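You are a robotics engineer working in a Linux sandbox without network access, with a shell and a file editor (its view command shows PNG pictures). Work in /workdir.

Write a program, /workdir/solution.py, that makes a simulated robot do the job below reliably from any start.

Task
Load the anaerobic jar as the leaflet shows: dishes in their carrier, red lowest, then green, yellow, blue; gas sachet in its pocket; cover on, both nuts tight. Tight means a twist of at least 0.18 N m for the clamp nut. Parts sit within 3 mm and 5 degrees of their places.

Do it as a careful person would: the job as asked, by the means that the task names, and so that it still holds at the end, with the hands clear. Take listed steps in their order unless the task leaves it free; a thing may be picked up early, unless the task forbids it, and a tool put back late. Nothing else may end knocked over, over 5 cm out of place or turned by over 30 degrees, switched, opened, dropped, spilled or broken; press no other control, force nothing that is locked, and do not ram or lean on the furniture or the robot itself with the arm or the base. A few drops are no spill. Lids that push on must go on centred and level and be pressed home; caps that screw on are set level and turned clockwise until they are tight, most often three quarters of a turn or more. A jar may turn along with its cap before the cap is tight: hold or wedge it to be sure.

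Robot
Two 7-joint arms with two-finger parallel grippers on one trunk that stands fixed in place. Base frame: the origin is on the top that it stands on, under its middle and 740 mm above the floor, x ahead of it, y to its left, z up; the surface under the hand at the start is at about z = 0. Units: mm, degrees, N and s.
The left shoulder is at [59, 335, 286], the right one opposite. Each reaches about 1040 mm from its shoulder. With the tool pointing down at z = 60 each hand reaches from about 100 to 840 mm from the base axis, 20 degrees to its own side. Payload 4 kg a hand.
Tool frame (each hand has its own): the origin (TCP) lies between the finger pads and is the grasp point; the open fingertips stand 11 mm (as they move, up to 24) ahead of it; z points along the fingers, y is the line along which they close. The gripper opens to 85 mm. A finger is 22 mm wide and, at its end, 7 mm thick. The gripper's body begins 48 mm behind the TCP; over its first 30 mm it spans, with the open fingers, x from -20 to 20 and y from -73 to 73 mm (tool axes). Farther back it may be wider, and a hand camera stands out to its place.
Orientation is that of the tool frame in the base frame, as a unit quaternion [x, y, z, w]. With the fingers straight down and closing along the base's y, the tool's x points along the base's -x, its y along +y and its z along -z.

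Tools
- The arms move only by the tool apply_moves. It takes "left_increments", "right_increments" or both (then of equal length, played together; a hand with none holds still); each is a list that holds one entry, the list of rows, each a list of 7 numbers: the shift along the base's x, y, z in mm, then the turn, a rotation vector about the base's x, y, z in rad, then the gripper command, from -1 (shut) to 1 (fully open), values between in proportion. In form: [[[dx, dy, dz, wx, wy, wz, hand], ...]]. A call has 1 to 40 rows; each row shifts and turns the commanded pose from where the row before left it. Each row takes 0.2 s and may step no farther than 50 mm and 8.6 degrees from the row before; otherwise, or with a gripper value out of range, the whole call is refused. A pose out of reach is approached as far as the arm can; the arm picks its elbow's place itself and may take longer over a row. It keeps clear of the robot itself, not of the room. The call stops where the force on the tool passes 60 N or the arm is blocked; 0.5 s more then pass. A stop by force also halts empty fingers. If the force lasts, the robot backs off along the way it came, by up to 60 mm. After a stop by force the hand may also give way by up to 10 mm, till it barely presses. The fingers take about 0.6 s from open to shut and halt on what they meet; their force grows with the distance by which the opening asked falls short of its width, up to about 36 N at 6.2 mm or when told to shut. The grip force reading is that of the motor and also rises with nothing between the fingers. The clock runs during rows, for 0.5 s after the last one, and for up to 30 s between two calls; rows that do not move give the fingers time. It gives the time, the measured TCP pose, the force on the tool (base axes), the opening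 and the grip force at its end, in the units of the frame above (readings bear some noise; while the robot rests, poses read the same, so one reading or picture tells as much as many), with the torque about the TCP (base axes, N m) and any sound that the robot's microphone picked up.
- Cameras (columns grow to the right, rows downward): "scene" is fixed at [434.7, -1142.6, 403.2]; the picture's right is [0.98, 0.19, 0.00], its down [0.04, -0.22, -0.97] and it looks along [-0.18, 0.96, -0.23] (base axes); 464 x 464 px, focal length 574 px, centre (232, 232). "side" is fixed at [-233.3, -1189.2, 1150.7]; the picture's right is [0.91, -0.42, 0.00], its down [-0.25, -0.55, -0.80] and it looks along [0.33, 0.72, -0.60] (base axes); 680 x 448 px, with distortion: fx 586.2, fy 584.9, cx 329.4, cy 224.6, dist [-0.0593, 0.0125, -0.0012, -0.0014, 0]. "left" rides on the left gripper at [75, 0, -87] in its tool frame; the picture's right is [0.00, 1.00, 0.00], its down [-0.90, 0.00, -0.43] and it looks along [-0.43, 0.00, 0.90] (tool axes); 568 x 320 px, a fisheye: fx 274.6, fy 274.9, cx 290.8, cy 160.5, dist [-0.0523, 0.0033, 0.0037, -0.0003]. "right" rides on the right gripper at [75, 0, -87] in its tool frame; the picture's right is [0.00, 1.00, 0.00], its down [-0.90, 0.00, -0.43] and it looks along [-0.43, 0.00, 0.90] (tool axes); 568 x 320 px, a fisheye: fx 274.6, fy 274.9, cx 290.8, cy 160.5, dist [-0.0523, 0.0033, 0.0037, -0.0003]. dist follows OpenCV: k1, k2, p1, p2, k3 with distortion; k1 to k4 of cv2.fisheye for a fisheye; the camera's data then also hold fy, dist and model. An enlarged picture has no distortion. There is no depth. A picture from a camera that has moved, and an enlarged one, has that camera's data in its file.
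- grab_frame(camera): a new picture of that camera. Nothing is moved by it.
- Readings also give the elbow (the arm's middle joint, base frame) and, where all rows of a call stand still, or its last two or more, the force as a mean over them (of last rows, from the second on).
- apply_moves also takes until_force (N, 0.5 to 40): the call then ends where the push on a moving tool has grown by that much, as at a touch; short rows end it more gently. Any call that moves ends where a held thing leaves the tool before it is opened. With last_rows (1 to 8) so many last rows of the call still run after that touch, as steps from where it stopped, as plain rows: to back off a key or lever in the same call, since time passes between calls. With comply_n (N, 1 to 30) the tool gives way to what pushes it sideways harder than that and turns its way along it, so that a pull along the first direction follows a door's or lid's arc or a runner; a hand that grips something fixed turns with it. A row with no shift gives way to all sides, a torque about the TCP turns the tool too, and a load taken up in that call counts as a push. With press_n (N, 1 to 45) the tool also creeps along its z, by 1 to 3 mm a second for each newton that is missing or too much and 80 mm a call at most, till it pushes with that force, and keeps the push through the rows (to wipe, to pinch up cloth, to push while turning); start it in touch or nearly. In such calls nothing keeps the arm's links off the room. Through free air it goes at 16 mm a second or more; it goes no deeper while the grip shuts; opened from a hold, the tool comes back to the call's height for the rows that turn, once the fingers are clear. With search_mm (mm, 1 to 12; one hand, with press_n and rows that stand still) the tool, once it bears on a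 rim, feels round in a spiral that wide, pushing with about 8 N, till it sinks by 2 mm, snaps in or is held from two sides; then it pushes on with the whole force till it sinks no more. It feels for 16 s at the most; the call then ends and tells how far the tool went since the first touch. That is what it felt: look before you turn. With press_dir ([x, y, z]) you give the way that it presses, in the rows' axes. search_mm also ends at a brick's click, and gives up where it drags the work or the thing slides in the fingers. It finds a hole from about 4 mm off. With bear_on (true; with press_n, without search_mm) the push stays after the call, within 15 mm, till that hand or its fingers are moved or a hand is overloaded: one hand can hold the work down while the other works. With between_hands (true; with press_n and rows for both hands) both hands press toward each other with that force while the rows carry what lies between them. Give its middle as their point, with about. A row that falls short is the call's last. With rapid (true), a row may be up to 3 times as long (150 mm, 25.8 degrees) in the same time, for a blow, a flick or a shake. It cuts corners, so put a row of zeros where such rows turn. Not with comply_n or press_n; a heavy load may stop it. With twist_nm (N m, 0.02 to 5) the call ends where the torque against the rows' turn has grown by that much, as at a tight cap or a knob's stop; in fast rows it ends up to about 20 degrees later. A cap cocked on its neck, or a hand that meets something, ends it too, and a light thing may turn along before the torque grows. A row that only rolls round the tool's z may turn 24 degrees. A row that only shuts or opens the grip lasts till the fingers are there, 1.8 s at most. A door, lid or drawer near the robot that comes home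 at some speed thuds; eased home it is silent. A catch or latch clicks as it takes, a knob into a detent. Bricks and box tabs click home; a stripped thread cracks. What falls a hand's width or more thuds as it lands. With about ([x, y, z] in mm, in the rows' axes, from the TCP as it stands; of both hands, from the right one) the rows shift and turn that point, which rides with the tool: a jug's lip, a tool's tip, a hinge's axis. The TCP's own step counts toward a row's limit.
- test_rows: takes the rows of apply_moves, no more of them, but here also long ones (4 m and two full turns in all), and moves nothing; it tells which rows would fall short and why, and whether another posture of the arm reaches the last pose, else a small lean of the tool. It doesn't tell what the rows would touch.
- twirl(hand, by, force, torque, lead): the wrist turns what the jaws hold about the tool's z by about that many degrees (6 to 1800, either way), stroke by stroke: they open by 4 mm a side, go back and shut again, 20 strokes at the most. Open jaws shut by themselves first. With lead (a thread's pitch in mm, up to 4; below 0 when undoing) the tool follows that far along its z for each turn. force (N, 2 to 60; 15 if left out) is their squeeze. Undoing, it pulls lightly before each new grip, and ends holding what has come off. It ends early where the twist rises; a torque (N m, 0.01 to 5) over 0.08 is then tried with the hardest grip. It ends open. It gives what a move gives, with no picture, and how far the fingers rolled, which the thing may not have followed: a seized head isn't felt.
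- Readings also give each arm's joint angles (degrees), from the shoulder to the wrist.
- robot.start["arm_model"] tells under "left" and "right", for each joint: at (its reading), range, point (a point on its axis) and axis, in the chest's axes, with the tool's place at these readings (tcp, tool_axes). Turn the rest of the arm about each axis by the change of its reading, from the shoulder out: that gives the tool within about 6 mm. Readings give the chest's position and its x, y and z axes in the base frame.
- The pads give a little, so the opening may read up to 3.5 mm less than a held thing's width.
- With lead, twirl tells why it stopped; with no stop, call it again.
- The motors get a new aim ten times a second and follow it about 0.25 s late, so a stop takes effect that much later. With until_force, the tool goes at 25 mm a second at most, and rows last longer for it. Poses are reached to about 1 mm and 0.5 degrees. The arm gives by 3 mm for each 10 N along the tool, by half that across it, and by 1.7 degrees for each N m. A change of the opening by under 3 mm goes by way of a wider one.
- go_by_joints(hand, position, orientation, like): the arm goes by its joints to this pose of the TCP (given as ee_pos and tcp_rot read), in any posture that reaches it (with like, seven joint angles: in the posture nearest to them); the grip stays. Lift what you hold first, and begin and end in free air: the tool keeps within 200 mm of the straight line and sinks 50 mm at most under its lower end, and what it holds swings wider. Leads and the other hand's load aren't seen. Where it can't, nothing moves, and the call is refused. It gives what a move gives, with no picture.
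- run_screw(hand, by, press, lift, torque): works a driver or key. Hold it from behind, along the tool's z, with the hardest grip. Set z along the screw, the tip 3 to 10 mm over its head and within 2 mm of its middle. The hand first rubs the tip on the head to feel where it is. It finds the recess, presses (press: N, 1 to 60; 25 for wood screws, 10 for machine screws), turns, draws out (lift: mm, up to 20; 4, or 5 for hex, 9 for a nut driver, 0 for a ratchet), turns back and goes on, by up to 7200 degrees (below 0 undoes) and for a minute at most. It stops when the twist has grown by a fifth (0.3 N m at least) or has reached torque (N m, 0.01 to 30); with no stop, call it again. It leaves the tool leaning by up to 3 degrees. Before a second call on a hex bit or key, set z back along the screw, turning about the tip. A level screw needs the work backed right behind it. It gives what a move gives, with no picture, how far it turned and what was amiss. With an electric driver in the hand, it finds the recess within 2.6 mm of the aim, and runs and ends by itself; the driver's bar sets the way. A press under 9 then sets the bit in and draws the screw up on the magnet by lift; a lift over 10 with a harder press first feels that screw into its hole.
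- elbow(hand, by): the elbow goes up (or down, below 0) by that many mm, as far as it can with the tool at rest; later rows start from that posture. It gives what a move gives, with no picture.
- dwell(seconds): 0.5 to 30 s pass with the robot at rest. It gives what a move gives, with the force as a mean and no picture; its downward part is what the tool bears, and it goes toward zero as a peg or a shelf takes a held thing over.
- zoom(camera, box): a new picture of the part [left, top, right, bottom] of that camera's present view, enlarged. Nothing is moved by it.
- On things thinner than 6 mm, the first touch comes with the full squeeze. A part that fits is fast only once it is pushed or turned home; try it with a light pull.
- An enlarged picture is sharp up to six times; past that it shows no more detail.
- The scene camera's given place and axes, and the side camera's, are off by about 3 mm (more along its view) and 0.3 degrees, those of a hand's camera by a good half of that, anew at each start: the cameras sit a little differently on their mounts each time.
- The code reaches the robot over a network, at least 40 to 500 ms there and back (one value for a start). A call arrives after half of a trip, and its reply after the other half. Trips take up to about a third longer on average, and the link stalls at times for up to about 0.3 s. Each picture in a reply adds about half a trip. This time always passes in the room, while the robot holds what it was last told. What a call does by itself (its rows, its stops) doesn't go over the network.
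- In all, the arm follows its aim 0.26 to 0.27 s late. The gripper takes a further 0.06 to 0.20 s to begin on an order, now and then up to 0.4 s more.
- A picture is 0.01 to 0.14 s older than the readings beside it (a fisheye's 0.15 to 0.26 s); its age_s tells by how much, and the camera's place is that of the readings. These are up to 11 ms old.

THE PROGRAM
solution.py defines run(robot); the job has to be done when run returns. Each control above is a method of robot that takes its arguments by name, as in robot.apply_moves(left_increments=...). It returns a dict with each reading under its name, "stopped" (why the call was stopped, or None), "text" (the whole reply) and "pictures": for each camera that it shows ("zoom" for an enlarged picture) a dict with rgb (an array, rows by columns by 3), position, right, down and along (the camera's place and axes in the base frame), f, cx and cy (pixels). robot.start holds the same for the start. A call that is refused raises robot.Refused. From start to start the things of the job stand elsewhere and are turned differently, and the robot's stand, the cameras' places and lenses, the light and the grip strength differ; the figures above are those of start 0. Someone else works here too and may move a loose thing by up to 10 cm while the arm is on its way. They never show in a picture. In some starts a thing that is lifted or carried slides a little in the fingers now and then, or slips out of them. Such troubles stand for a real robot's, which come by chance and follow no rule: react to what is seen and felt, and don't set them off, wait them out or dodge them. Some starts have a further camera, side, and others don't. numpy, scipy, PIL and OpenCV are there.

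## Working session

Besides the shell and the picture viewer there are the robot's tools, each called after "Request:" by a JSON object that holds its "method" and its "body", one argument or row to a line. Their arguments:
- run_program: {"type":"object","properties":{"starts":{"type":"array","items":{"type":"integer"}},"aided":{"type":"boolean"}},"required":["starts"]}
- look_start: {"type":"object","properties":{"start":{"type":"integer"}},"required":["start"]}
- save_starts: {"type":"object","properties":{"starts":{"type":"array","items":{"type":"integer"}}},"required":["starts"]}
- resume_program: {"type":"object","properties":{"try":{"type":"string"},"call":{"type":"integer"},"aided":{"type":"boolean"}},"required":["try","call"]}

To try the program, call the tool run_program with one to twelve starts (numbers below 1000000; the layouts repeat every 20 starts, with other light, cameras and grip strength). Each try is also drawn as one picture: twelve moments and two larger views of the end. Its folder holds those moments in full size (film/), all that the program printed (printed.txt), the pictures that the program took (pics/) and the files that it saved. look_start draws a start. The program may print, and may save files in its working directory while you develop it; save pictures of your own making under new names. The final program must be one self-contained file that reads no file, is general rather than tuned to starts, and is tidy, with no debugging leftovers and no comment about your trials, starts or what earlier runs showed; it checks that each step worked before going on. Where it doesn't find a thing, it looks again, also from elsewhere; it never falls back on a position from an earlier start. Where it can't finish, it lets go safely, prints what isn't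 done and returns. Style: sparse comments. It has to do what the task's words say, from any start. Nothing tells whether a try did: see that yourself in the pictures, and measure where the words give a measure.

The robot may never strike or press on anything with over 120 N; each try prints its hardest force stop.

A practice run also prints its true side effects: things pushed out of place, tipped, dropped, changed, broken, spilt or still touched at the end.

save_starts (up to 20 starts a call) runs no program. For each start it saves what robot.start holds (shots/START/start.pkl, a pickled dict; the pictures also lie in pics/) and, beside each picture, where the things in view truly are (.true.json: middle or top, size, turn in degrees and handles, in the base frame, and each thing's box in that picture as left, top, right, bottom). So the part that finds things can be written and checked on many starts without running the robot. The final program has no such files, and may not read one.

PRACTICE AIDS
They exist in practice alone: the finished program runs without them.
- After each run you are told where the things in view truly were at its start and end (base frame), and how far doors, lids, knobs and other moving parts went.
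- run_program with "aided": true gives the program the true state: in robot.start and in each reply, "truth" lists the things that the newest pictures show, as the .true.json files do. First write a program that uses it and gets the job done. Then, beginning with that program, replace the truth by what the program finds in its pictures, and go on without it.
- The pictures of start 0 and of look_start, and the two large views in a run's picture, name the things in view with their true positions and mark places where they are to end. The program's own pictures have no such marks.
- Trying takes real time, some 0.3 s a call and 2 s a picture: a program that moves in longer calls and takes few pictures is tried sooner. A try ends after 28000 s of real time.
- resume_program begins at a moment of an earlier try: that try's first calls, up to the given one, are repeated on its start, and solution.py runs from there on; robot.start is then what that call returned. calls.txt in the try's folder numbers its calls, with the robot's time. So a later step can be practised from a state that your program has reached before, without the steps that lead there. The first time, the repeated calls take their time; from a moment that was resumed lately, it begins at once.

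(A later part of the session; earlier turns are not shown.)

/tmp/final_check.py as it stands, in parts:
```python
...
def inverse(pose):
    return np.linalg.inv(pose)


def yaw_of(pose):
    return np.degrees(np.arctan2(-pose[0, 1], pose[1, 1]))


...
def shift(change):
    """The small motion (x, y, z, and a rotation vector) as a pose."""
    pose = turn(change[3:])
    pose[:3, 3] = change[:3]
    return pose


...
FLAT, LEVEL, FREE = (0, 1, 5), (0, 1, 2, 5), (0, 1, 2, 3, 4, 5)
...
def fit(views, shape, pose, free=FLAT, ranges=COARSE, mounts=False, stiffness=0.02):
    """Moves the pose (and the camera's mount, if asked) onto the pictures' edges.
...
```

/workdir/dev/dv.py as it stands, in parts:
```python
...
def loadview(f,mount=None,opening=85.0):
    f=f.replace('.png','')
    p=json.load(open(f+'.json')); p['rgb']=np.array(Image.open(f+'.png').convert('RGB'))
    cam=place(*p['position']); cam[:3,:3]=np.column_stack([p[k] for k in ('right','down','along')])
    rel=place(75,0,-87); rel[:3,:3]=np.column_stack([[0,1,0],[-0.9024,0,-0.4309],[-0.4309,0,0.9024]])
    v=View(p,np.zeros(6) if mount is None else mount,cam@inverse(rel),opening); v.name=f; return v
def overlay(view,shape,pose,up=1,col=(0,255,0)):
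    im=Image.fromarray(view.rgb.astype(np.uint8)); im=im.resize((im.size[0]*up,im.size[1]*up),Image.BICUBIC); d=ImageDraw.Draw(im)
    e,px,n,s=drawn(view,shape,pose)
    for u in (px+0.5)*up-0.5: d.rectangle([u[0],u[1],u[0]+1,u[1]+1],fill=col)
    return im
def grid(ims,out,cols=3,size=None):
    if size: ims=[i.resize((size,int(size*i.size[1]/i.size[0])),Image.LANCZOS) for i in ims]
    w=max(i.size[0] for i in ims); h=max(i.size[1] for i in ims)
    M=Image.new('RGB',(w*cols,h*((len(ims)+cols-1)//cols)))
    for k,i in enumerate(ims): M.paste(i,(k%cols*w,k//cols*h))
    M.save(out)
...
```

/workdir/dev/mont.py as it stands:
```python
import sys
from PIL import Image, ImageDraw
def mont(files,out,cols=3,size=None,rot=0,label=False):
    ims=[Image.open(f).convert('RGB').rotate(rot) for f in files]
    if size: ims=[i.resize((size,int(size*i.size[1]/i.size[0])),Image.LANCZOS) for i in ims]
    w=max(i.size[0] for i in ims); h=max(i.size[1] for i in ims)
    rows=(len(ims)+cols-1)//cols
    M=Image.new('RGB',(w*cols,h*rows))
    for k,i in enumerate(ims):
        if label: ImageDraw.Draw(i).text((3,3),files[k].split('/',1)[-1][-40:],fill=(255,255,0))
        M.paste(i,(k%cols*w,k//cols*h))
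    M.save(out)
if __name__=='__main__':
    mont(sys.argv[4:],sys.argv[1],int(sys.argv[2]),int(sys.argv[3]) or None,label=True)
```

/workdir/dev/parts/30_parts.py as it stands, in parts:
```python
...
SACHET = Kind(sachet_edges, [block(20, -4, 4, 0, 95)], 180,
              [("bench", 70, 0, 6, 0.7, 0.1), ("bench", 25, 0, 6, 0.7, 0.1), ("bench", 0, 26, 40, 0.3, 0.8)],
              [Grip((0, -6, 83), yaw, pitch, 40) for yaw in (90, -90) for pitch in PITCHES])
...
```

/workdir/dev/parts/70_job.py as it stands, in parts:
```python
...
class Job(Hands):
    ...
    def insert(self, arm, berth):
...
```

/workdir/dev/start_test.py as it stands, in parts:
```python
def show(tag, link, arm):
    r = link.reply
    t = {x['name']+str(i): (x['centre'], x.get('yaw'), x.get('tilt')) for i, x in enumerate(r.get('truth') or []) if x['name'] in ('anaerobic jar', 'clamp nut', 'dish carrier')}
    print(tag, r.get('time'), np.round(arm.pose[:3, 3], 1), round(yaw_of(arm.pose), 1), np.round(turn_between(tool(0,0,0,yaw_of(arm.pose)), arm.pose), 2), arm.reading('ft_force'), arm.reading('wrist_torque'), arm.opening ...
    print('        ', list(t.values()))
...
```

Request:
{"method": "run_program", "body": {
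  "starts": [128,110,111,118,109,100,105,107,113,101]
}}

```text
start 128: the program ran to its end; ended at 1299 s after 802 calls; force stops 0; side effects: none; picture: runs/046_start128/film.png
truly, at the start (base frame, mm): anaerobic jar middle [300.0, 86.0, 69.0], turned -93.0 degrees; dish carrier middle [467.0, 100.0, 50.0], turned -48.0 degrees; culture dish middle [305.0, 292.0, 8.0], turned 2.0 degrees; culture dish middle [101.0, 8.0, 8.0], turned -153.0 degrees; culture dish middle [166.0, 308.0, 8.0], turned 153.0 degrees; culture dish middle [206.0, -60.0, 8.0], turned -78.0 degrees; gas sachet middle [182.0, -232.0, 53.0], turned -122.0 degrees; jar cover middle [394.0, -191.0, 18.0], turned 59.0 degrees; clamp nut middle [185.0, 219.0, 9.0], turned -126.0 degrees; clamp nut middle [117.0, -82.0, 9.0], turned -166.0 degrees; jar leaflet middle [662.0, 60.0, 133.0], turned -88.0 degrees
truly, at the end (base frame, mm): anaerobic jar middle [298.0, 91.0, 69.0], turned -95.0 degrees; dish carrier middle [287.0, 91.0, 58.0], turned -95.0 degrees; culture dish middle [283.0, 91.0, 19.0], turned -94.0 degrees; culture dish middle [284.0, 90.0, 33.0], turned -96.0 degrees; culture dish middle [282.0, 91.0, 48.0], turned -95.0 degrees; culture dish middle [283.0, 92.0, 63.0], turned -95.0 degrees; gas sachet middle [338.0, 86.0, 56.0], turned 84.0 degrees; jar cover middle [297.0, 90.0, 136.0], turned 85.0 degrees; clamp nut middle [306.0, 173.0, 136.0], turned 44.0 degrees; clamp nut middle [290.0, 8.0, 136.0], turned -74.0 degrees; float bell middle [320.0, -410.0, 18.0], turned -90.0 degrees; silicone bung middle [240.0, -490.0, 16.0], turned -90.0 degrees; fermentation flask middle [290.0, -650.0, 83.0], turned -90.0 degrees; sachet stand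 middle [182.0, -232.0, 15.0], turned -122.0 degrees
Trying again: the red dish slipped out of the fingers.
The first nut is tight at 0.48 N m.
The second nut is tight at 0.35 N m.
The jar is loaded and closed.

start 110: the program ran to its end; ended at 1218 s after 779 calls; force stops 0; side effects: none; picture: runs/046_start110/film.png
truly, at the start (base frame, mm): anaerobic jar middle [427.0, 9.0, 69.0], turned -88.0 degrees; dish carrier middle [393.0, 210.0, 50.0], turned 81.0 degrees; culture dish middle [511.0, 285.0, 8.0], turned 62.0 degrees; culture dish middle [136.0, 218.0, 8.0], turned -172.0 degrees; culture dish middle [272.0, 99.0, 8.0], turned -140.0 degrees; culture dish middle [235.0, -68.0, 8.0], turned 3.0 degrees; gas sachet middle [159.0, -224.0, 53.0], turned -74.0 degrees; jar cover middle [459.0, -203.0, 18.0], turned 92.0 degrees; clamp nut middle [290.0, -2.0, 9.0], turned -88.0 degrees; clamp nut middle [129.0, 81.0, 9.0], turned -156.0 degrees; jar leaflet middle [677.0, -22.0, 133.0], turned -81.0 degrees
truly, at the end (base frame, mm): anaerobic jar middle [426.0, 9.0, 69.0], turned -88.0 degrees; dish carrier middle [415.0, 8.0, 58.0], turned -88.0 degrees; culture dish middle [412.0, 7.0, 19.0], turned -87.0 degrees; culture dish middle [411.0, 7.0, 33.0], turned -88.0 degrees; culture dish middle [411.0, 7.0, 48.0], turned -88.0 degrees; culture dish middle [412.0, 6.0, 63.0], turned -88.0 degrees; gas sachet middle [465.0, 12.0, 56.0], turned 92.0 degrees; jar cover middle [426.0, 9.0, 136.0], turned 92.0 degrees; clamp nut middle [429.0, -74.0, 136.0], turned 98.0 degrees; clamp nut middle [423.0, 92.0, 136.0], turned -25.0 degrees; float bell middle [370.0, -460.0, 18.0], turned -90.0 degrees; silicone bung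 middle [290.0, -540.0, 16.0], turned -90.0 degrees; sachet stand middle [159.0, -224.0, 15.0], turned -74.0 degrees
Trying again: the jar is not where it was expected.
Trying again: the second nut did not find its stud.
The first nut is tight at 0.41 N m.
The second nut is tight at 0.31 N m.
The jar is loaded and closed.

start 111: the program ran to its end; ended at 2535 s after 1680 calls; force stops 0; side effects: none; picture: runs/046_start111/film.png
truly, at the start (base frame, mm): anaerobic jar middle [331.0, -30.0, 69.0], turned -88.0 degrees; dish carrier middle [399.0, 217.0, 50.0], turned -119.0 degrees; culture dish middle [149.0, 113.0, 8.0], turned 112.0 degrees; culture dish middle [488.0, 54.0, 8.0], turned -154.0 degrees; culture dish middle [197.0, 262.0, 8.0], turned -112.0 degrees; culture dish middle [513.0, -48.0, 8.0], turned -143.0 degrees; gas sachet middle [257.0, -331.0, 53.0], turned -125.0 degrees; jar cover middle [429.0, -366.0, 18.0], turned 122.0 degrees; clamp nut middle [207.0, -21.0, 9.0], turned 15.0 degrees; clamp nut middle [218.0, -93.0, 9.0], turned 141.0 degrees; jar leaflet middle [682.0, -124.0, 133.0], turned -91.0 degrees; sachet stand middle [257.0, -331.0, 15.0], turned -125.0 degrees
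truly, at the end (base frame, mm): anaerobic jar middle [332.0, -30.0, 69.0], turned -88.0 degrees; dish carrier middle [320.0, -31.0, 58.0], turned -88.0 degrees; culture dish middle [317.0, -30.0, 19.0], turned -89.0 degrees; culture dish middle [317.0, -31.0, 33.0], turned -89.0 degrees; culture dish middle [318.0, -30.0, 48.0], turned -89.0 degrees; culture dish middle [319.0, -31.0, 63.0], turned -88.0 degrees; gas sachet middle [436.0, -52.0, 20.0], turned -16.0 degrees; jar cover middle [429.0, -366.0, 18.0], turned 122.0 degrees; clamp nut middle [207.0, -21.0, 9.0], turned 15.0 degrees; clamp nut middle [218.0, -93.0, 9.0], turned 141.0 degrees; sachet stand middle [257.0, -331.0, 15.0], turned -125.0 degrees; float bell middle [370.0, -510.0, 18.0], turned -90.0 degrees; silicone bung middle [290.0, -590.0, 16.0], turned -90.0 degrees
Trying again: the red dish is not where it was expected.
Trying again: the sachet did not come to its seat.
Trying again: the sachet did not come to its seat.
Trying again: the sachet did not come to its seat.
Trying again: the sachet slipped out of the fingers.
Trying again: not found: sachet.
Trying again: not found: sachet.
Trying again: the sachet is not where it was expected.
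Trying again: not found: sachet.
Trying again: not found: sachet.
Trying again: not found: sachet.
Trying again: not found: sachet.
Trying again: not found: sachet.
Not done: the sachet is not in its place; the cover is not in its place; the first nut is not in its place; the second nut is not in its place; the first nut is not tight; the second nut is not tight.

start 118: the program ran to its end; ended at 1157 s after 622 calls; force stops 0; side effects: none; picture: runs/046_start118/film.png
truly, at the start (base frame, mm): anaerobic jar middle [361.0, -16.0, 69.0], turned -5.0 degrees; dish carrier middle [536.0, 173.0, 50.0], turned 71.0 degrees; culture dish middle [150.0, 216.0, 8.0], turned -140.0 degrees; culture dish middle [348.0, 195.0, 8.0], turned 37.0 degrees; culture dish middle [119.0, 23.0, 8.0], turned 86.0 degrees; culture dish middle [120.0, -75.0, 8.0], turned 113.0 degrees; gas sachet middle [262.0, -327.0, 53.0], turned -108.0 degrees; jar cover middle [423.0, -247.0, 18.0], turned -12.0 degrees; clamp nut middle [213.0, 62.0, 9.0], turned -55.0 degrees; clamp nut middle [180.0, -155.0, 9.0], turned 1.0 degrees; jar leaflet middle [657.0, -150.0, 133.0], turned -86.0 degrees; sachet stand middle [262.0, -327.0, 15.0], turned -108.0 degrees; float bell middle [320.0, -510.0, 18.0], turned -90.0 degrees; airlock leaflet middle [619.0, -620.0, 133.0], turned -90.0 degrees
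truly, at the end (base frame, mm): anaerobic jar middle [361.0, -15.0, 69.0], turned -8.0 degrees; dish carrier middle [360.0, -24.0, 58.0], turned -8.0 degrees; culture dish middle [358.0, -28.0, 19.0], turned -9.0 degrees; culture dish middle [359.0, -29.0, 33.0], turned -9.0 degrees; culture dish middle [359.0, -29.0, 48.0], turned -8.0 degrees; culture dish middle [359.0, -27.0, 63.0], turned -9.0 degrees; gas sachet middle [367.0, 25.0, 56.0], turned 172.0 degrees; jar cover middle [361.0, -14.0, 136.0], turned -8.0 degrees; clamp nut middle [444.0, -26.0, 136.0], turned 99.0 degrees; clamp nut middle [279.0, -3.0, 136.0], turned -168.0 degrees; float bell middle [320.0, -510.0, 18.0], turned -90.0 degrees; sachet stand middle [263.0, -327.0, 15.0], turned -108.0 degrees; silicone bung middle [240.0, -590.0, 16.0], turned -90.0 degrees
The first nut is tight at 0.42 N m.
The second nut is tight at 0.34 N m.
The jar is loaded and closed.

start 109: the program ran to its end; ended at 1192 s after 733 calls; force stops 0; side effects: none; picture: runs/046_start109/film.png
truly, at the start (base frame, mm): anaerobic jar middle [459.0, 85.0, 69.0], turned -95.0 degrees; dish carrier middle [314.0, 145.0, 50.0], turned -174.0 degrees; culture dish middle [430.0, 397.0, 8.0], turned -60.0 degrees; culture dish middle [456.0, 279.0, 8.0], turned -91.0 degrees; culture dish middle [221.0, 267.0, 8.0], turned -174.0 degrees; culture dish middle [286.0, -32.0, 8.0], turned 1.0 degrees; gas sachet middle [272.0, -183.0, 53.0], turned -84.0 degrees; jar cover middle [438.0, -171.0, 18.0], turned -104.0 degrees; clamp nut middle [170.0, 74.0, 9.0], turned 157.0 degrees; clamp nut middle [222.0, -74.0, 9.0], turned 86.0 degrees; jar leaflet middle [654.0, 29.0, 133.0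], turned -90.0 degrees; sachet stand middle [272.0, -183.0, 15.0], turned -84.0 degrees
truly, at the end (base frame, mm): anaerobic jar middle [460.0, 88.0, 69.0], turned -98.0 degrees; dish carrier middle [450.0, 90.0, 58.0], turned -98.0 degrees; culture dish middle [447.0, 91.0, 19.0], turned -98.0 degrees; culture dish middle [448.0, 91.0, 33.0], turned -97.0 degrees; culture dish middle [447.0, 90.0, 48.0], turned -98.0 degrees; culture dish middle [446.0, 91.0, 63.0], turned -98.0 degrees; gas sachet middle [499.0, 82.0, 56.0], turned -98.0 degrees; jar cover middle [461.0, 88.0, 136.0], turned -98.0 degrees; clamp nut middle [449.0, 5.0, 136.0], turned -34.0 degrees; clamp nut middle [472.0, 170.0, 136.0], turned -36.0 degrees; silicone bung middle [290.0, -440.0, 16.0], turned -90.0 degrees; float bell middle [370.0, -360.0, 18.0], turned -90.0 degrees; fermentation flask middle [340.0, -600.0, 83.0], turned -90.0 degrees; sachet stand middle [272.0, -183.0, 15.0], turned -84.0 degrees
Trying again: the carrier did not come to its seat.
Trying again: the sachet slipped out of the fingers.
Trying again: the cover did not come to its seat.
The first nut is tight at 0.41 N m.
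The second nut is tight at 0.31 N m.
The jar is loaded and closed.

start 100: the program ran to its end; ended at 1047 s after 681 calls; force stops 0; side effects: none; picture: runs/046_start100/film.png
truly, at the start (base frame, mm): anaerobic jar middle [371.0, 59.0, 69.0], turned 155.0 degrees; dish carrier middle [332.0, 256.0, 50.0], turned -156.0 degrees; culture dish middle [179.0, 298.0, 8.0], turned -133.0 degrees; culture dish middle [314.0, 355.0, 8.0], turned -22.0 degrees; culture dish middle [216.0, 447.0, 8.0], turned 126.0 degrees; culture dish middle [129.0, 10.0, 8.0], turned -147.0 degrees; gas sachet middle [197.0, -218.0, 53.0], turned -112.0 degrees; jar cover middle [389.0, -190.0, 18.0], turned -58.0 degrees; clamp nut middle [251.0, 247.0, 9.0], turned -98.0 degrees; clamp nut middle [140.0, 117.0, 9.0], turned 98.0 degrees; jar leaflet middle [645.0, 28.0, 133.0], turned -82.0 degrees; sachet stand middle [197.0, -218.0, 15.0], turned -112.0 degrees
truly, at the end (base frame, mm): anaerobic jar middle [369.0, 59.0, 69.0], turned 153.0 degrees; dish carrier middle [374.0, 67.0, 58.0], turned 153.0 degrees; culture dish middle [375.0, 70.0, 19.0], turned 153.0 degrees; culture dish middle [376.0, 69.0, 33.0], turned 153.0 degrees; culture dish middle [376.0, 69.0, 48.0], turned 153.0 degrees; culture dish middle [376.0, 69.0, 63.0], turned 153.0 degrees; gas sachet middle [350.0, 24.0, 56.0], turned -28.0 degrees; jar cover middle [369.0, 59.0, 136.0], turned -28.0 degrees; clamp nut middle [442.0, 20.0, 136.0], turned 14.0 degrees; clamp nut middle [295.0, 97.0, 136.0], turned -98.0 degrees; float bell middle [320.0, -410.0, 18.0], turned -90.0 degrees; silicone bung middle [240.0, -490.0, 16.0], turned -90.0 degrees; fermentation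 flask middle [290.0, -650.0, 83.0], turned -90.0 degrees; sachet stand middle [197.0, -218.0, 15.0], turned -112.0 degrees
The first nut is tight at 0.42 N m.
The second nut is tight at 0.41 N m.
The jar is loaded and closed.

start 105: the program ran to its end; ended at 1116 s after 722 calls; force stops 0; side effects: none; picture: runs/046_start105/film.png
truly, at the start (base frame, mm): anaerobic jar middle [349.0, 13.0, 69.0], turned -84.0 degrees; dish carrier middle [163.0, 176.0, 50.0], turned 143.0 degrees; culture dish middle [202.0, 317.0, 8.0], turned 160.0 degrees; culture dish middle [491.0, 144.0, 8.0], turned 72.0 degrees; culture dish middle [179.0, 18.0, 8.0], turned -155.0 degrees; culture dish middle [289.0, -203.0, 8.0], turned -100.0 degrees; gas sachet middle [251.0, -308.0, 53.0], turned -118.0 degrees; jar cover middle [449.0, -294.0, 18.0], turned -84.0 degrees; clamp nut middle [271.0, 170.0, 9.0], turned -96.0 degrees; clamp nut middle [94.0, 9.0, 9.0], turned -84.0 degrees; jar leaflet middle [707.0, -26.0, 133.0], turned -96.0 degrees; sachet stand middle [251.0, -308.0, 15.0], turned -118.0 degrees
truly, at the end (base frame, mm): anaerobic jar middle [347.0, 13.0, 69.0], turned -86.0 degrees; dish carrier middle [335.0, 12.0, 58.0], turned -86.0 degrees; culture dish middle [332.0, 12.0, 19.0], turned -85.0 degrees; culture dish middle [332.0, 11.0, 33.0], turned -86.0 degrees; culture dish middle [331.0, 10.0, 48.0], turned -86.0 degrees; culture dish middle [332.0, 12.0, 63.0], turned -86.0 degrees; gas sachet middle [385.0, 17.0, 56.0], turned 94.0 degrees; jar cover middle [347.0, 13.0, 136.0], turned -86.0 degrees; clamp nut middle [342.0, 96.0, 136.0], turned -127.0 degrees; clamp nut middle [352.0, -70.0, 136.0], turned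 -100.0 degrees; float bell middle [370.0, -460.0, 18.0], turned -90.0 degrees; sachet stand middle [251.0, -308.0, 15.0], turned -118.0 degrees; silicone bung middle [290.0, -540.0, 16.0], turned -90.0 degrees
Trying again: the red dish is not where it was expected.
The first nut is tight at 0.48 N m.
The second nut is tight at 0.30 N m.
The jar is loaded and closed.

start 107: the program ran to its end; ended at 914 s after 596 calls; force stops 0; side effects: none; picture: runs/046_start107/film.png
truly, at the start (base frame, mm): anaerobic jar middle [360.0, 50.0, 69.0], turned -90.0 degrees; dish carrier middle [431.0, 220.0, 50.0], turned 3.0 degrees; culture dish middle [275.0, 277.0, 8.0], turned 104.0 degrees; culture dish middle [58.0, 125.0, 8.0], turned -154.0 degrees; culture dish middle [533.0, 133.0, 8.0], turned 176.0 degrees; culture dish middle [201.0, -67.0, 8.0], turned -167.0 degrees; gas sachet middle [201.0, -202.0, 53.0], turned -115.0 degrees; jar cover middle [429.0, -189.0, 18.0], turned -62.0 degrees; clamp nut middle [200.0, 74.0, 9.0], turned 85.0 degrees; clamp nut middle [215.0, 345.0, 9.0], turned 88.0 degrees; sachet stand middle [201.0, -202.0, 15.0], turned -115.0 degrees; jar leaflet middle [694.0, -72.0, 133.0], turned -85.0 degrees
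truly, at the end (base frame, mm): anaerobic jar middle [360.0, 50.0, 69.0], turned -90.0 degrees; dish carrier middle [350.0, 50.0, 58.0], turned -91.0 degrees; culture dish middle [347.0, 50.0, 19.0], turned -91.0 degrees; culture dish middle [347.0, 49.0, 33.0], turned -91.0 degrees; culture dish middle [345.0, 49.0, 48.0], turned -91.0 degrees; culture dish middle [347.0, 49.0, 63.0], turned -91.0 degrees; gas sachet middle [399.0, 50.0, 56.0], turned -89.0 degrees; jar cover middle [429.0, -189.0, 18.0], turned -62.0 degrees; clamp nut middle [200.0, 74.0, 9.0], turned 85.0 degrees; clamp nut middle [215.0, 345.0, 9.0], turned 88.0 degrees; float bell middle [370.0, -410.0, 18.0], turned -90.0 degrees; silicone bung middle [290.0, -490.0, 16.0], turned -90.0 degrees; fermentation flask middle [340.0, -650.0, 83.0], turned -90.0 degrees; sachet stand middle [201.0, -202.0, 15.0], turned -115.0 degrees
Trying again: the sachet does not sit right.
Trying again: no grip takes the sachet to its place.
Trying again: no grip takes the sachet to its place.
Trying again: no grip takes the sachet to its place.
Trying again: no grip takes the sachet to its place.
Trying again: no grip takes the sachet to its place.
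Not done: the sachet is not in its place; the cover is not in its place; the first nut is not in its place; the second nut is not in its place; the first nut is not tight; the second nut is not tight.

start 113: the program ran to its end; ended at 1121 s after 718 calls; force stops 0; side effects: none; picture: runs/046_start113/film.png
truly, at the start (base frame, mm): anaerobic jar middle [321.0, 37.0, 69.0], turned -89.0 degrees; dish carrier middle [393.0, 210.0, 50.0], turned 51.0 degrees; culture dish middle [267.0, 226.0, 8.0], turned 38.0 degrees; culture dish middle [260.0, 458.0, 8.0], turned 111.0 degrees; culture dish middle [157.0, 286.0, 8.0], turned -176.0 degrees; culture dish middle [223.0, -151.0, 8.0], turned 96.0 degrees; gas sachet middle [250.0, -275.0, 53.0], turned -103.0 degrees; jar cover middle [402.0, -211.0, 18.0], turned -69.0 degrees; clamp nut middle [206.0, -20.0, 9.0], turned 15.0 degrees; clamp nut middle [130.0, -28.0, 9.0], turned 163.0 degrees; jar leaflet middle [636.0, -54.0, 133.0], turned -90.0 degrees; sachet stand middle [250.0, -275.0, 15.0], turned -103.0 degrees
truly, at the end (base frame, mm): anaerobic jar middle [321.0, 39.0, 69.0], turned -90.0 degrees; dish carrier middle [310.0, 39.0, 58.0], turned -90.0 degrees; culture dish middle [306.0, 38.0, 19.0], turned -90.0 degrees; culture dish middle [307.0, 38.0, 33.0], turned -91.0 degrees; culture dish middle [306.0, 39.0, 48.0], turned -90.0 degrees; culture dish middle [307.0, 39.0, 63.0], turned -90.0 degrees; gas sachet middle [359.0, 40.0, 56.0], turned 90.0 degrees; jar cover middle [321.0, 39.0, 136.0], turned -90.0 degrees; clamp nut middle [321.0, 122.0, 136.0], turned 71.0 degrees; clamp nut middle [321.0, -44.0, 136.0], turned -120.0 degrees; float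 bell middle [320.0, -410.0, 18.0], turned -90.0 degrees; silicone bung middle [240.0, -490.0, 16.0], turned -90.0 degrees; sachet stand middle [250.0, -275.0, 15.0], turned -103.0 degrees; fermentation flask middle [290.0, -650.0, 83.0], turned -90.0 degrees
The first nut is tight at 0.39 N m.
The second nut is tight at 0.35 N m.
The jar is loaded and closed.

start 101: the program ran to its end; ended at 1327 s after 775 calls; force stops 0; side effects: none; picture: runs/046_start101/film.png
truly, at the start (base frame, mm): anaerobic jar middle [367.0, 107.0, 69.0], turned 70.0 degrees; dish carrier middle [327.0, 389.0, 50.0], turned -15.0 degrees; culture dish middle [187.0, 264.0, 8.0], turned -46.0 degrees; culture dish middle [474.0, 337.0, 8.0], turned -156.0 degrees; culture dish middle [172.0, 142.0, 8.0], turned 13.0 degrees; culture dish middle [190.0, -61.0, 8.0], turned -26.0 degrees; gas sachet middle [234.0, -192.0, 53.0], turned -91.0 degrees; jar cover middle [447.0, -190.0, 18.0], turned -105.0 degrees; clamp nut middle [533.0, 51.0, 9.0], turned -125.0 degrees; clamp nut middle [352.0, 295.0, 9.0], turned 75.0 degrees; sachet stand middle [234.0, -192.0, 15.0], turned -91.0 degrees; jar leaflet middle [692.0, 109.0, 133.0], turned -86.0 degrees; float bell middle [370.0, -360.0, 18.0], turned -90.0 degrees
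truly, at the end (base frame, mm): anaerobic jar middle [367.0, 106.0, 69.0], turned 68.0 degrees; dish carrier middle [376.0, 102.0, 58.0], turned 68.0 degrees; culture dish middle [379.0, 100.0, 19.0], turned 68.0 degrees; culture dish middle [379.0, 100.0, 33.0], turned 68.0 degrees; culture dish middle [378.0, 101.0, 48.0], turned 68.0 degrees; culture dish middle [379.0, 100.0, 63.0], turned 68.0 degrees; gas sachet middle [332.0, 120.0, 56.0], turned -112.0 degrees; jar cover middle [367.0, 107.0, 136.0], turned -112.0 degrees; clamp nut middle [397.0, 183.0, 136.0], turned 71.0 degrees; clamp nut middle [336.0, 29.0, 136.0], turned -115.0 degrees; silicone bung middle [290.0, -440.0, 16.0], turned -90.0 degrees; float bell middle [370.0, -360.0, 18.0], turned -90.0 degrees; fermentation flask middle [340.0, -600.0, 83.0], turned -90.0 degrees; sachet stand middle [234.0, -192.0, 15.0], turned -91.0 degrees
Trying again: the cover is not where it was expected.
The first nut is tight at 0.38 N m.
The second nut is tight at 0.37 N m.
The jar is loaded and closed.
```

```bash
cd /workdir/runs; cat > /tmp/sel.py <<'E'
import sys,glob,os
sys.path.insert(0,'/workdir/dev')
from mont import mont
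d,a,b,cols,size,out=sys.argv[1],int(sys.argv[2]),int(sys.argv[3]),int(sys.argv[4]),int(sys.argv[5]),sys.argv[6]
fs=sorted(glob.glob(d+'/pics/*_zoom.png'),key=lambda f:int(os.path.basename(f).split('_')[0]))
print(len(fs)); mont(fs[a:b],out,cols,size,label=True)
E
python3 /tmp/sel.py 046_start111 36 76 8 200 /tmp/m.png; python3 /tmp/sel.py 046_start107 34 58 6 260 /tmp/m2.png; sed -n 75,130p /workdir/dev/parts/50_plan.py
```

```text
224
44
        if part is self.jar and self.cover.holder is part:
            nuts = [nut for nut in self.nuts if nut.seated]
            ears = [x for x, _ in STUDS if all(nut.offset[0, 3] * x < 0 for nut in nuts)]

            def edges(eye):
                cover = moved_edges(functools.partial(cover_edges, ears=ears), place(z=RIM), eye)
                return np.vstack([cover, *[moved_edges(nut_edges, nut.offset, eye)[::3] for nut in nuts]])
            return edges
        if part is self.jar:
            return functools.partial(jar_edges, seat=self.carrier.holder is not part, pocket=self.sachet.holder is not part)
        if part is self.sachet and isinstance(part.holder, Part):
            return functools.partial(sachet_edges, lowest=30 if part.holder is self.stand else 60)
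        return part.kind.edges

    def obstacles(self, arm=None, without=None, close=None):
        """Points, each with the margin to keep from it; the hand may come right up to the part called close."""
        groups = [(self.surroundings, 12.0)]
        for part in self.placed():
            if not (without and part.rides_on(without)):
                groups.append((carry(part.pose, part.kind.solid), 1.0 if close and part.rides_on(close) else 6.0))
        for other in self.arms:
            if arm and other is not arm:
                groups.append((carry(other.rest, np.vstack([box_points(*box, 30) for box in hand_boxes(60)])), 35.0))
        return np.vstack([np.column_stack([points, np.full(len(points), margin)]) for points, margin in groups])


def room_round(boxes, pose, obstacles):
    local = (obstacles[:, :3] - pose[:3, 3]) @ pose[:3, :3]
    near = np.hypot(local[:, 0], local[:, 1]) < 165
    low, high = np.array(boxes).transpose(1, 0, 2)[:, :, None]
    outside = np.maximum(low - local[near], local[near] - high)
    distance = np.linalg.norm(np.maximum(outside, 0), axis=2) + np.minimum(outside.max(2), 0)
    return float(np.min(distance - obstacles[near, 3], initial=25.0))


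def clearance(pose, opening, obstacles, load=None):
    """The least room round the hand and its load, beyond the margins."""
    room = room_round(hand_boxes(opening), pose, obstacles)
    if load:
        room = min(room, room_round([(load.kind.solid.min(0), load.kind.solid.max(0))], pose @ load.offset, obstacles))
    return room


def rate(arm, pose, opening, obstacles, load=None):
    """How good a working pose is, up to 1; at 0 or below it cannot be used."""
    reach = min(arm.reach(pose), arm.reach(at_height(pose, max(pose[2, 3], CRUISE + 30))))
    if reach <= 0:
        return -1.0
    room = clearance(pose, opening, obstacles, load)
    return 0.2 + 0.65 * reach + 0.15 * ramp(room, 0, 15) if room > 0 else -1.0


def is_barred(arm, pose, barred):
    return any(arm is other and apart(pose, bad) < 15 and np.linalg.norm(turn_between(pose, bad)) < 10
               for other, bad in barred)
```

View /tmp/m.png

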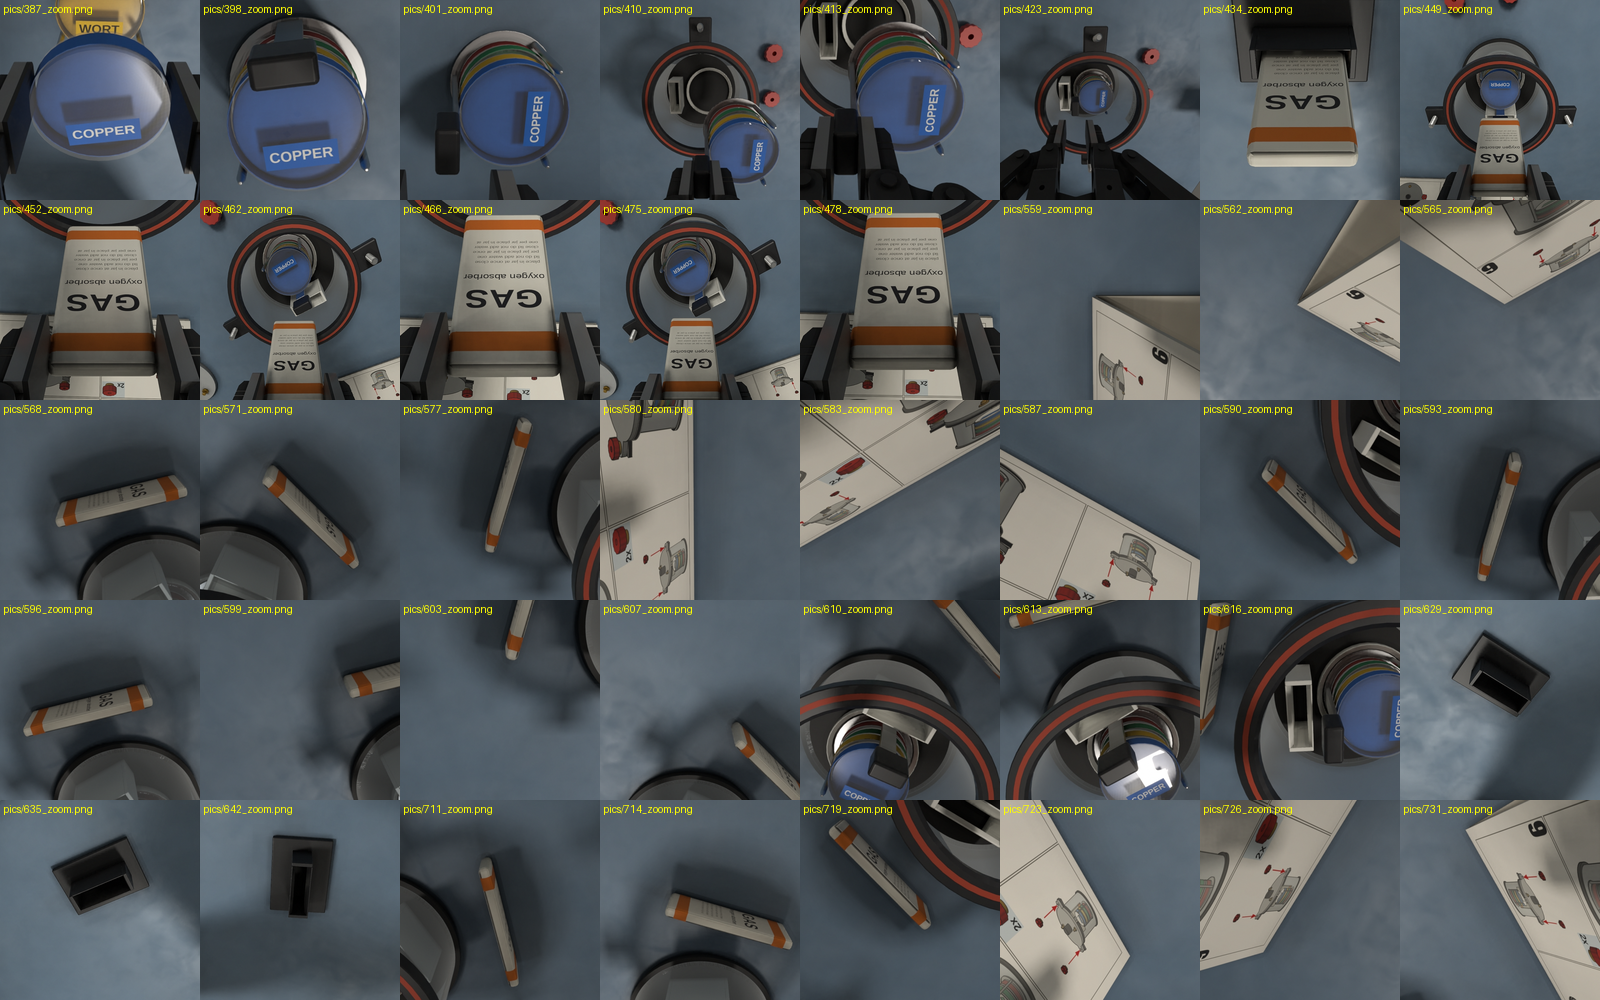

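View /tmp/m2.png

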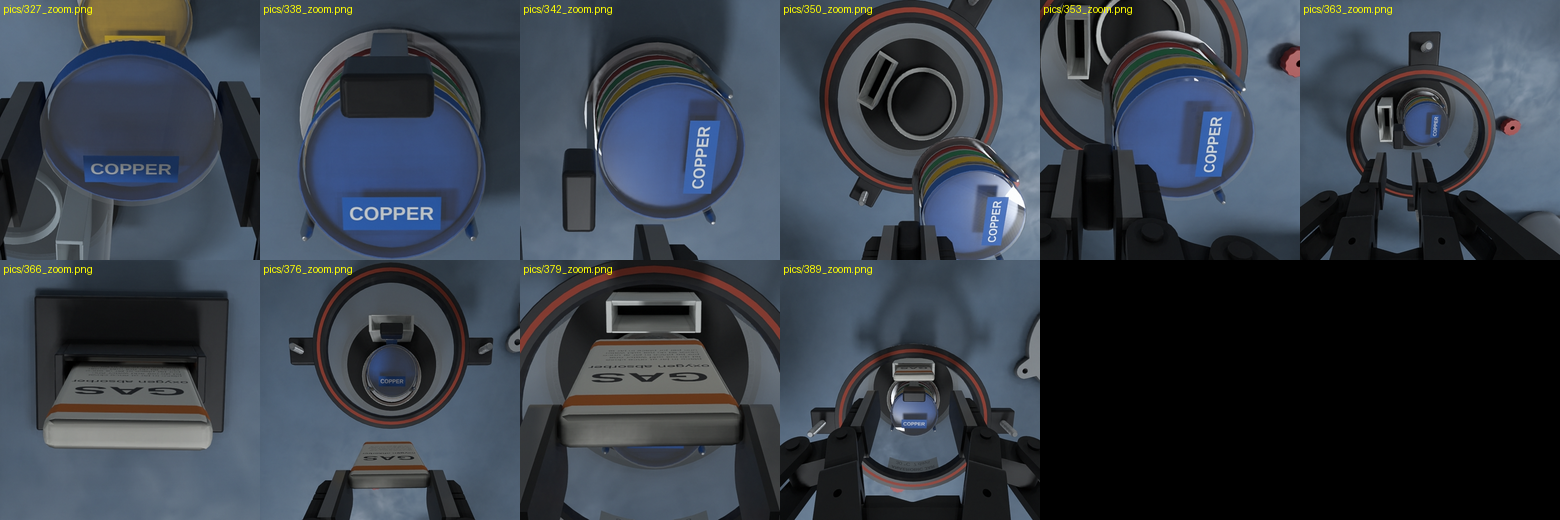

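```bash
cd /workdir/dev; cat > t20.py <<'E'
from t17 import *
def callsof(d,ps,n=12):
    pics=sorted([int(f[:-9]) for f in os.listdir(d+'/pics') if f.endswith('_zoom.png')]); calls=[l.split() for l in open(d+'/calls.txt')]
    m=dict(zip(pics,[c for c in calls if c[3]=='zoom']))
    for p in ps:
        a=int(m[p][0]); print(p,a,[(c[3][:4],round(float(c[1])-float(b[1]),1)) for b,c in zip(calls[a-1:a+n],calls[a:a+n])])
if __name__=='__main__':
  callsof('../runs/046_start111',(452,466,478)); callsof('../runs/046_start107',(379,)); callsof('../runs/038_start108',(416,))
  ims=[]
  for d,ps in (('046_start111',(434,452,466,478)),('038_start108',(416,)),('046_start107',(379,389))):
    for p in ps:
        v=loadview(f'../runs/{d}/pics/{p:03d}_zoom',opening=40); T=v.tool
        print(d,p,'tool',T[:3,3].round(1),round(yaw_of(T),1),'z axis',T[:3,2].round(2))
        if p in (452,466,478,416,379):
            for g in SACHET.grips:
                P=T@inverse(g.pose)
                if P[2,2]>0.99:
                    fs=[fit([v],SACHET.edges,P@shift([0,y,z,0,0,0]),FREE,(4.0,3.0,1.5,0.8,0.6),stiffness=np.array([0.2]*3+[0.3,3,3])) for y in (0,4,-4) for z in (0,-5,5,-10)]
                    Q,s=max(fs,key=lambda e:e[1]); print('    pitch',g.pitch,'nominal',show(P),'fit',show(Q),round(s,2),[round(b,2) for a,b in fs]); ims.append(overlay(v,SACHET.edges,Q)); break
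  grid(ims,'/tmp/m.png',3,520)
E
python3 t20.py
```

```text
452 404 [('appl', 1.4), ('appl', 4.2), ('appl', 1.5), ('appl', 2.0), ('appl', 1.3), ('appl', 4.6), ('test', 0.3), ('elbo', 1.6), ('appl', 2.1), ('zoom', 0.3), ('test', 0.6), ('appl', 1.9)]
466 417 [('appl', 1.4), ('appl', 4.2), ('appl', 1.4), ('appl', 1.9), ('appl', 1.3), ('appl', 4.6), ('test', 0.4), ('appl', 2.2), ('zoom', 0.2), ('test', 0.6), ('appl', 1.9), ('zoom', 0.3)]
478 429 [('appl', 1.4), ('appl', 4.2), ('appl', 1.4), ('appl', 2.1), ('appl', 1.3), ('appl', 4.5), ('test', 0.9), ('appl', 3.5), ('appl', 3.6), ('test', 0.3), ('appl', 3.9), ('appl', 2.2)]
379 335 [('appl', 1.1), ('appl', 4.1), ('appl', 1.2), ('appl', 1.9), ('appl', 2.8), ('appl', 2.1), ('appl', 1.6), ('appl', 1.5), ('appl', 1.8), ('zoom', 0.1), ('test', 21.6), ('appl', 3.3)]
416 370 [('appl', 1.1), ('appl', 4.1), ('appl', 1.5), ('appl', 2.1), ('appl', 2.9), ('appl', 2.1), ('appl', 1.3), ('appl', 1.5), ('appl', 1.9), ('zoom', 0.2), ('test', 0.6), ('appl', 3.7)]
046_start111 434 tool [ 265.2 -337.2  154.9] 144.9 z axis [-0.2   0.14 -0.97]
046_start111 452 tool [358.5 -27.5 254.7] 2.1 z axis [ 0.24  0.01 -0.97]
    pitch -14 nominal [369.41 -27.3  149.62 -87.91   0.  ] fit [374.01 -28.26 144.19 -87.83   1.48] 0.78 [0.75, 0.74, 0.56, 0.54, 0.75, 0.74, 0.51, 0.74, 0.78, 0.54, 0.76, 0.41]
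046_start111 466 tool [359.5 -28.4 257.1] 1.6 z axis [ 0.21  0.   -0.98]
    pitch -14 nominal [367.41 -28.58 151.72 -88.45   1.89] fit [371.14 -30.04 148.63 -88.34   1.79] 0.82 [0.74, 0.74, 0.46, 0.44, 0.82, 0.82, 0.55, 0.73, 0.75, 0.49, 0.78, 0.44]
046_start111 478 tool [357.7 -28.7 256.7] 1.5 z axis [ 0.24  0.01 -0.97]
    pitch -14 nominal [368.71 -27.83 151.58 -88.52   0.  ] fit [370.29 -29.3  145.88 -88.49   1.52] 0.82 [0.82, 0.82, 0.64, 0.73, 0.5, 0.82, 0.61, 0.62, 0.8, 0.73, 0.82, 0.44]
038_start108 416 tool [321.7  85.8 254.6] -2.8 z axis [ 0.47 -0.03 -0.88]
    pitch -28 nominal [338.46  84.77 151.54 -92.82   0.  ] fit [343.85  83.15 149.54 -92.86   1.06] 0.89 [0.88, 0.58, 0.89, 0.53, 0.88, 0.8, 0.52, 0.56, 0.65, 0.49, 0.89, 0.4]
046_start107 379 tool [387.8  51.1 256.1] -179.8 z axis [ 0.25 -0.01 -0.97]
    pitch 14 nominal [387.96  50.07 151.11  90.21   0.72] fit [392.46  48.23 172.43  90.22   1.77] 0.46 [0.33, 0.35, 0.46, 0.28, 0.22, 0.22, 0.41, 0.19, 0.4, 0.42, 0.43, 0.43]
046_start107 389 tool [388.4  49.9 173.5] -179.3 z axis [ 0.25 -0.01 -0.97]
```

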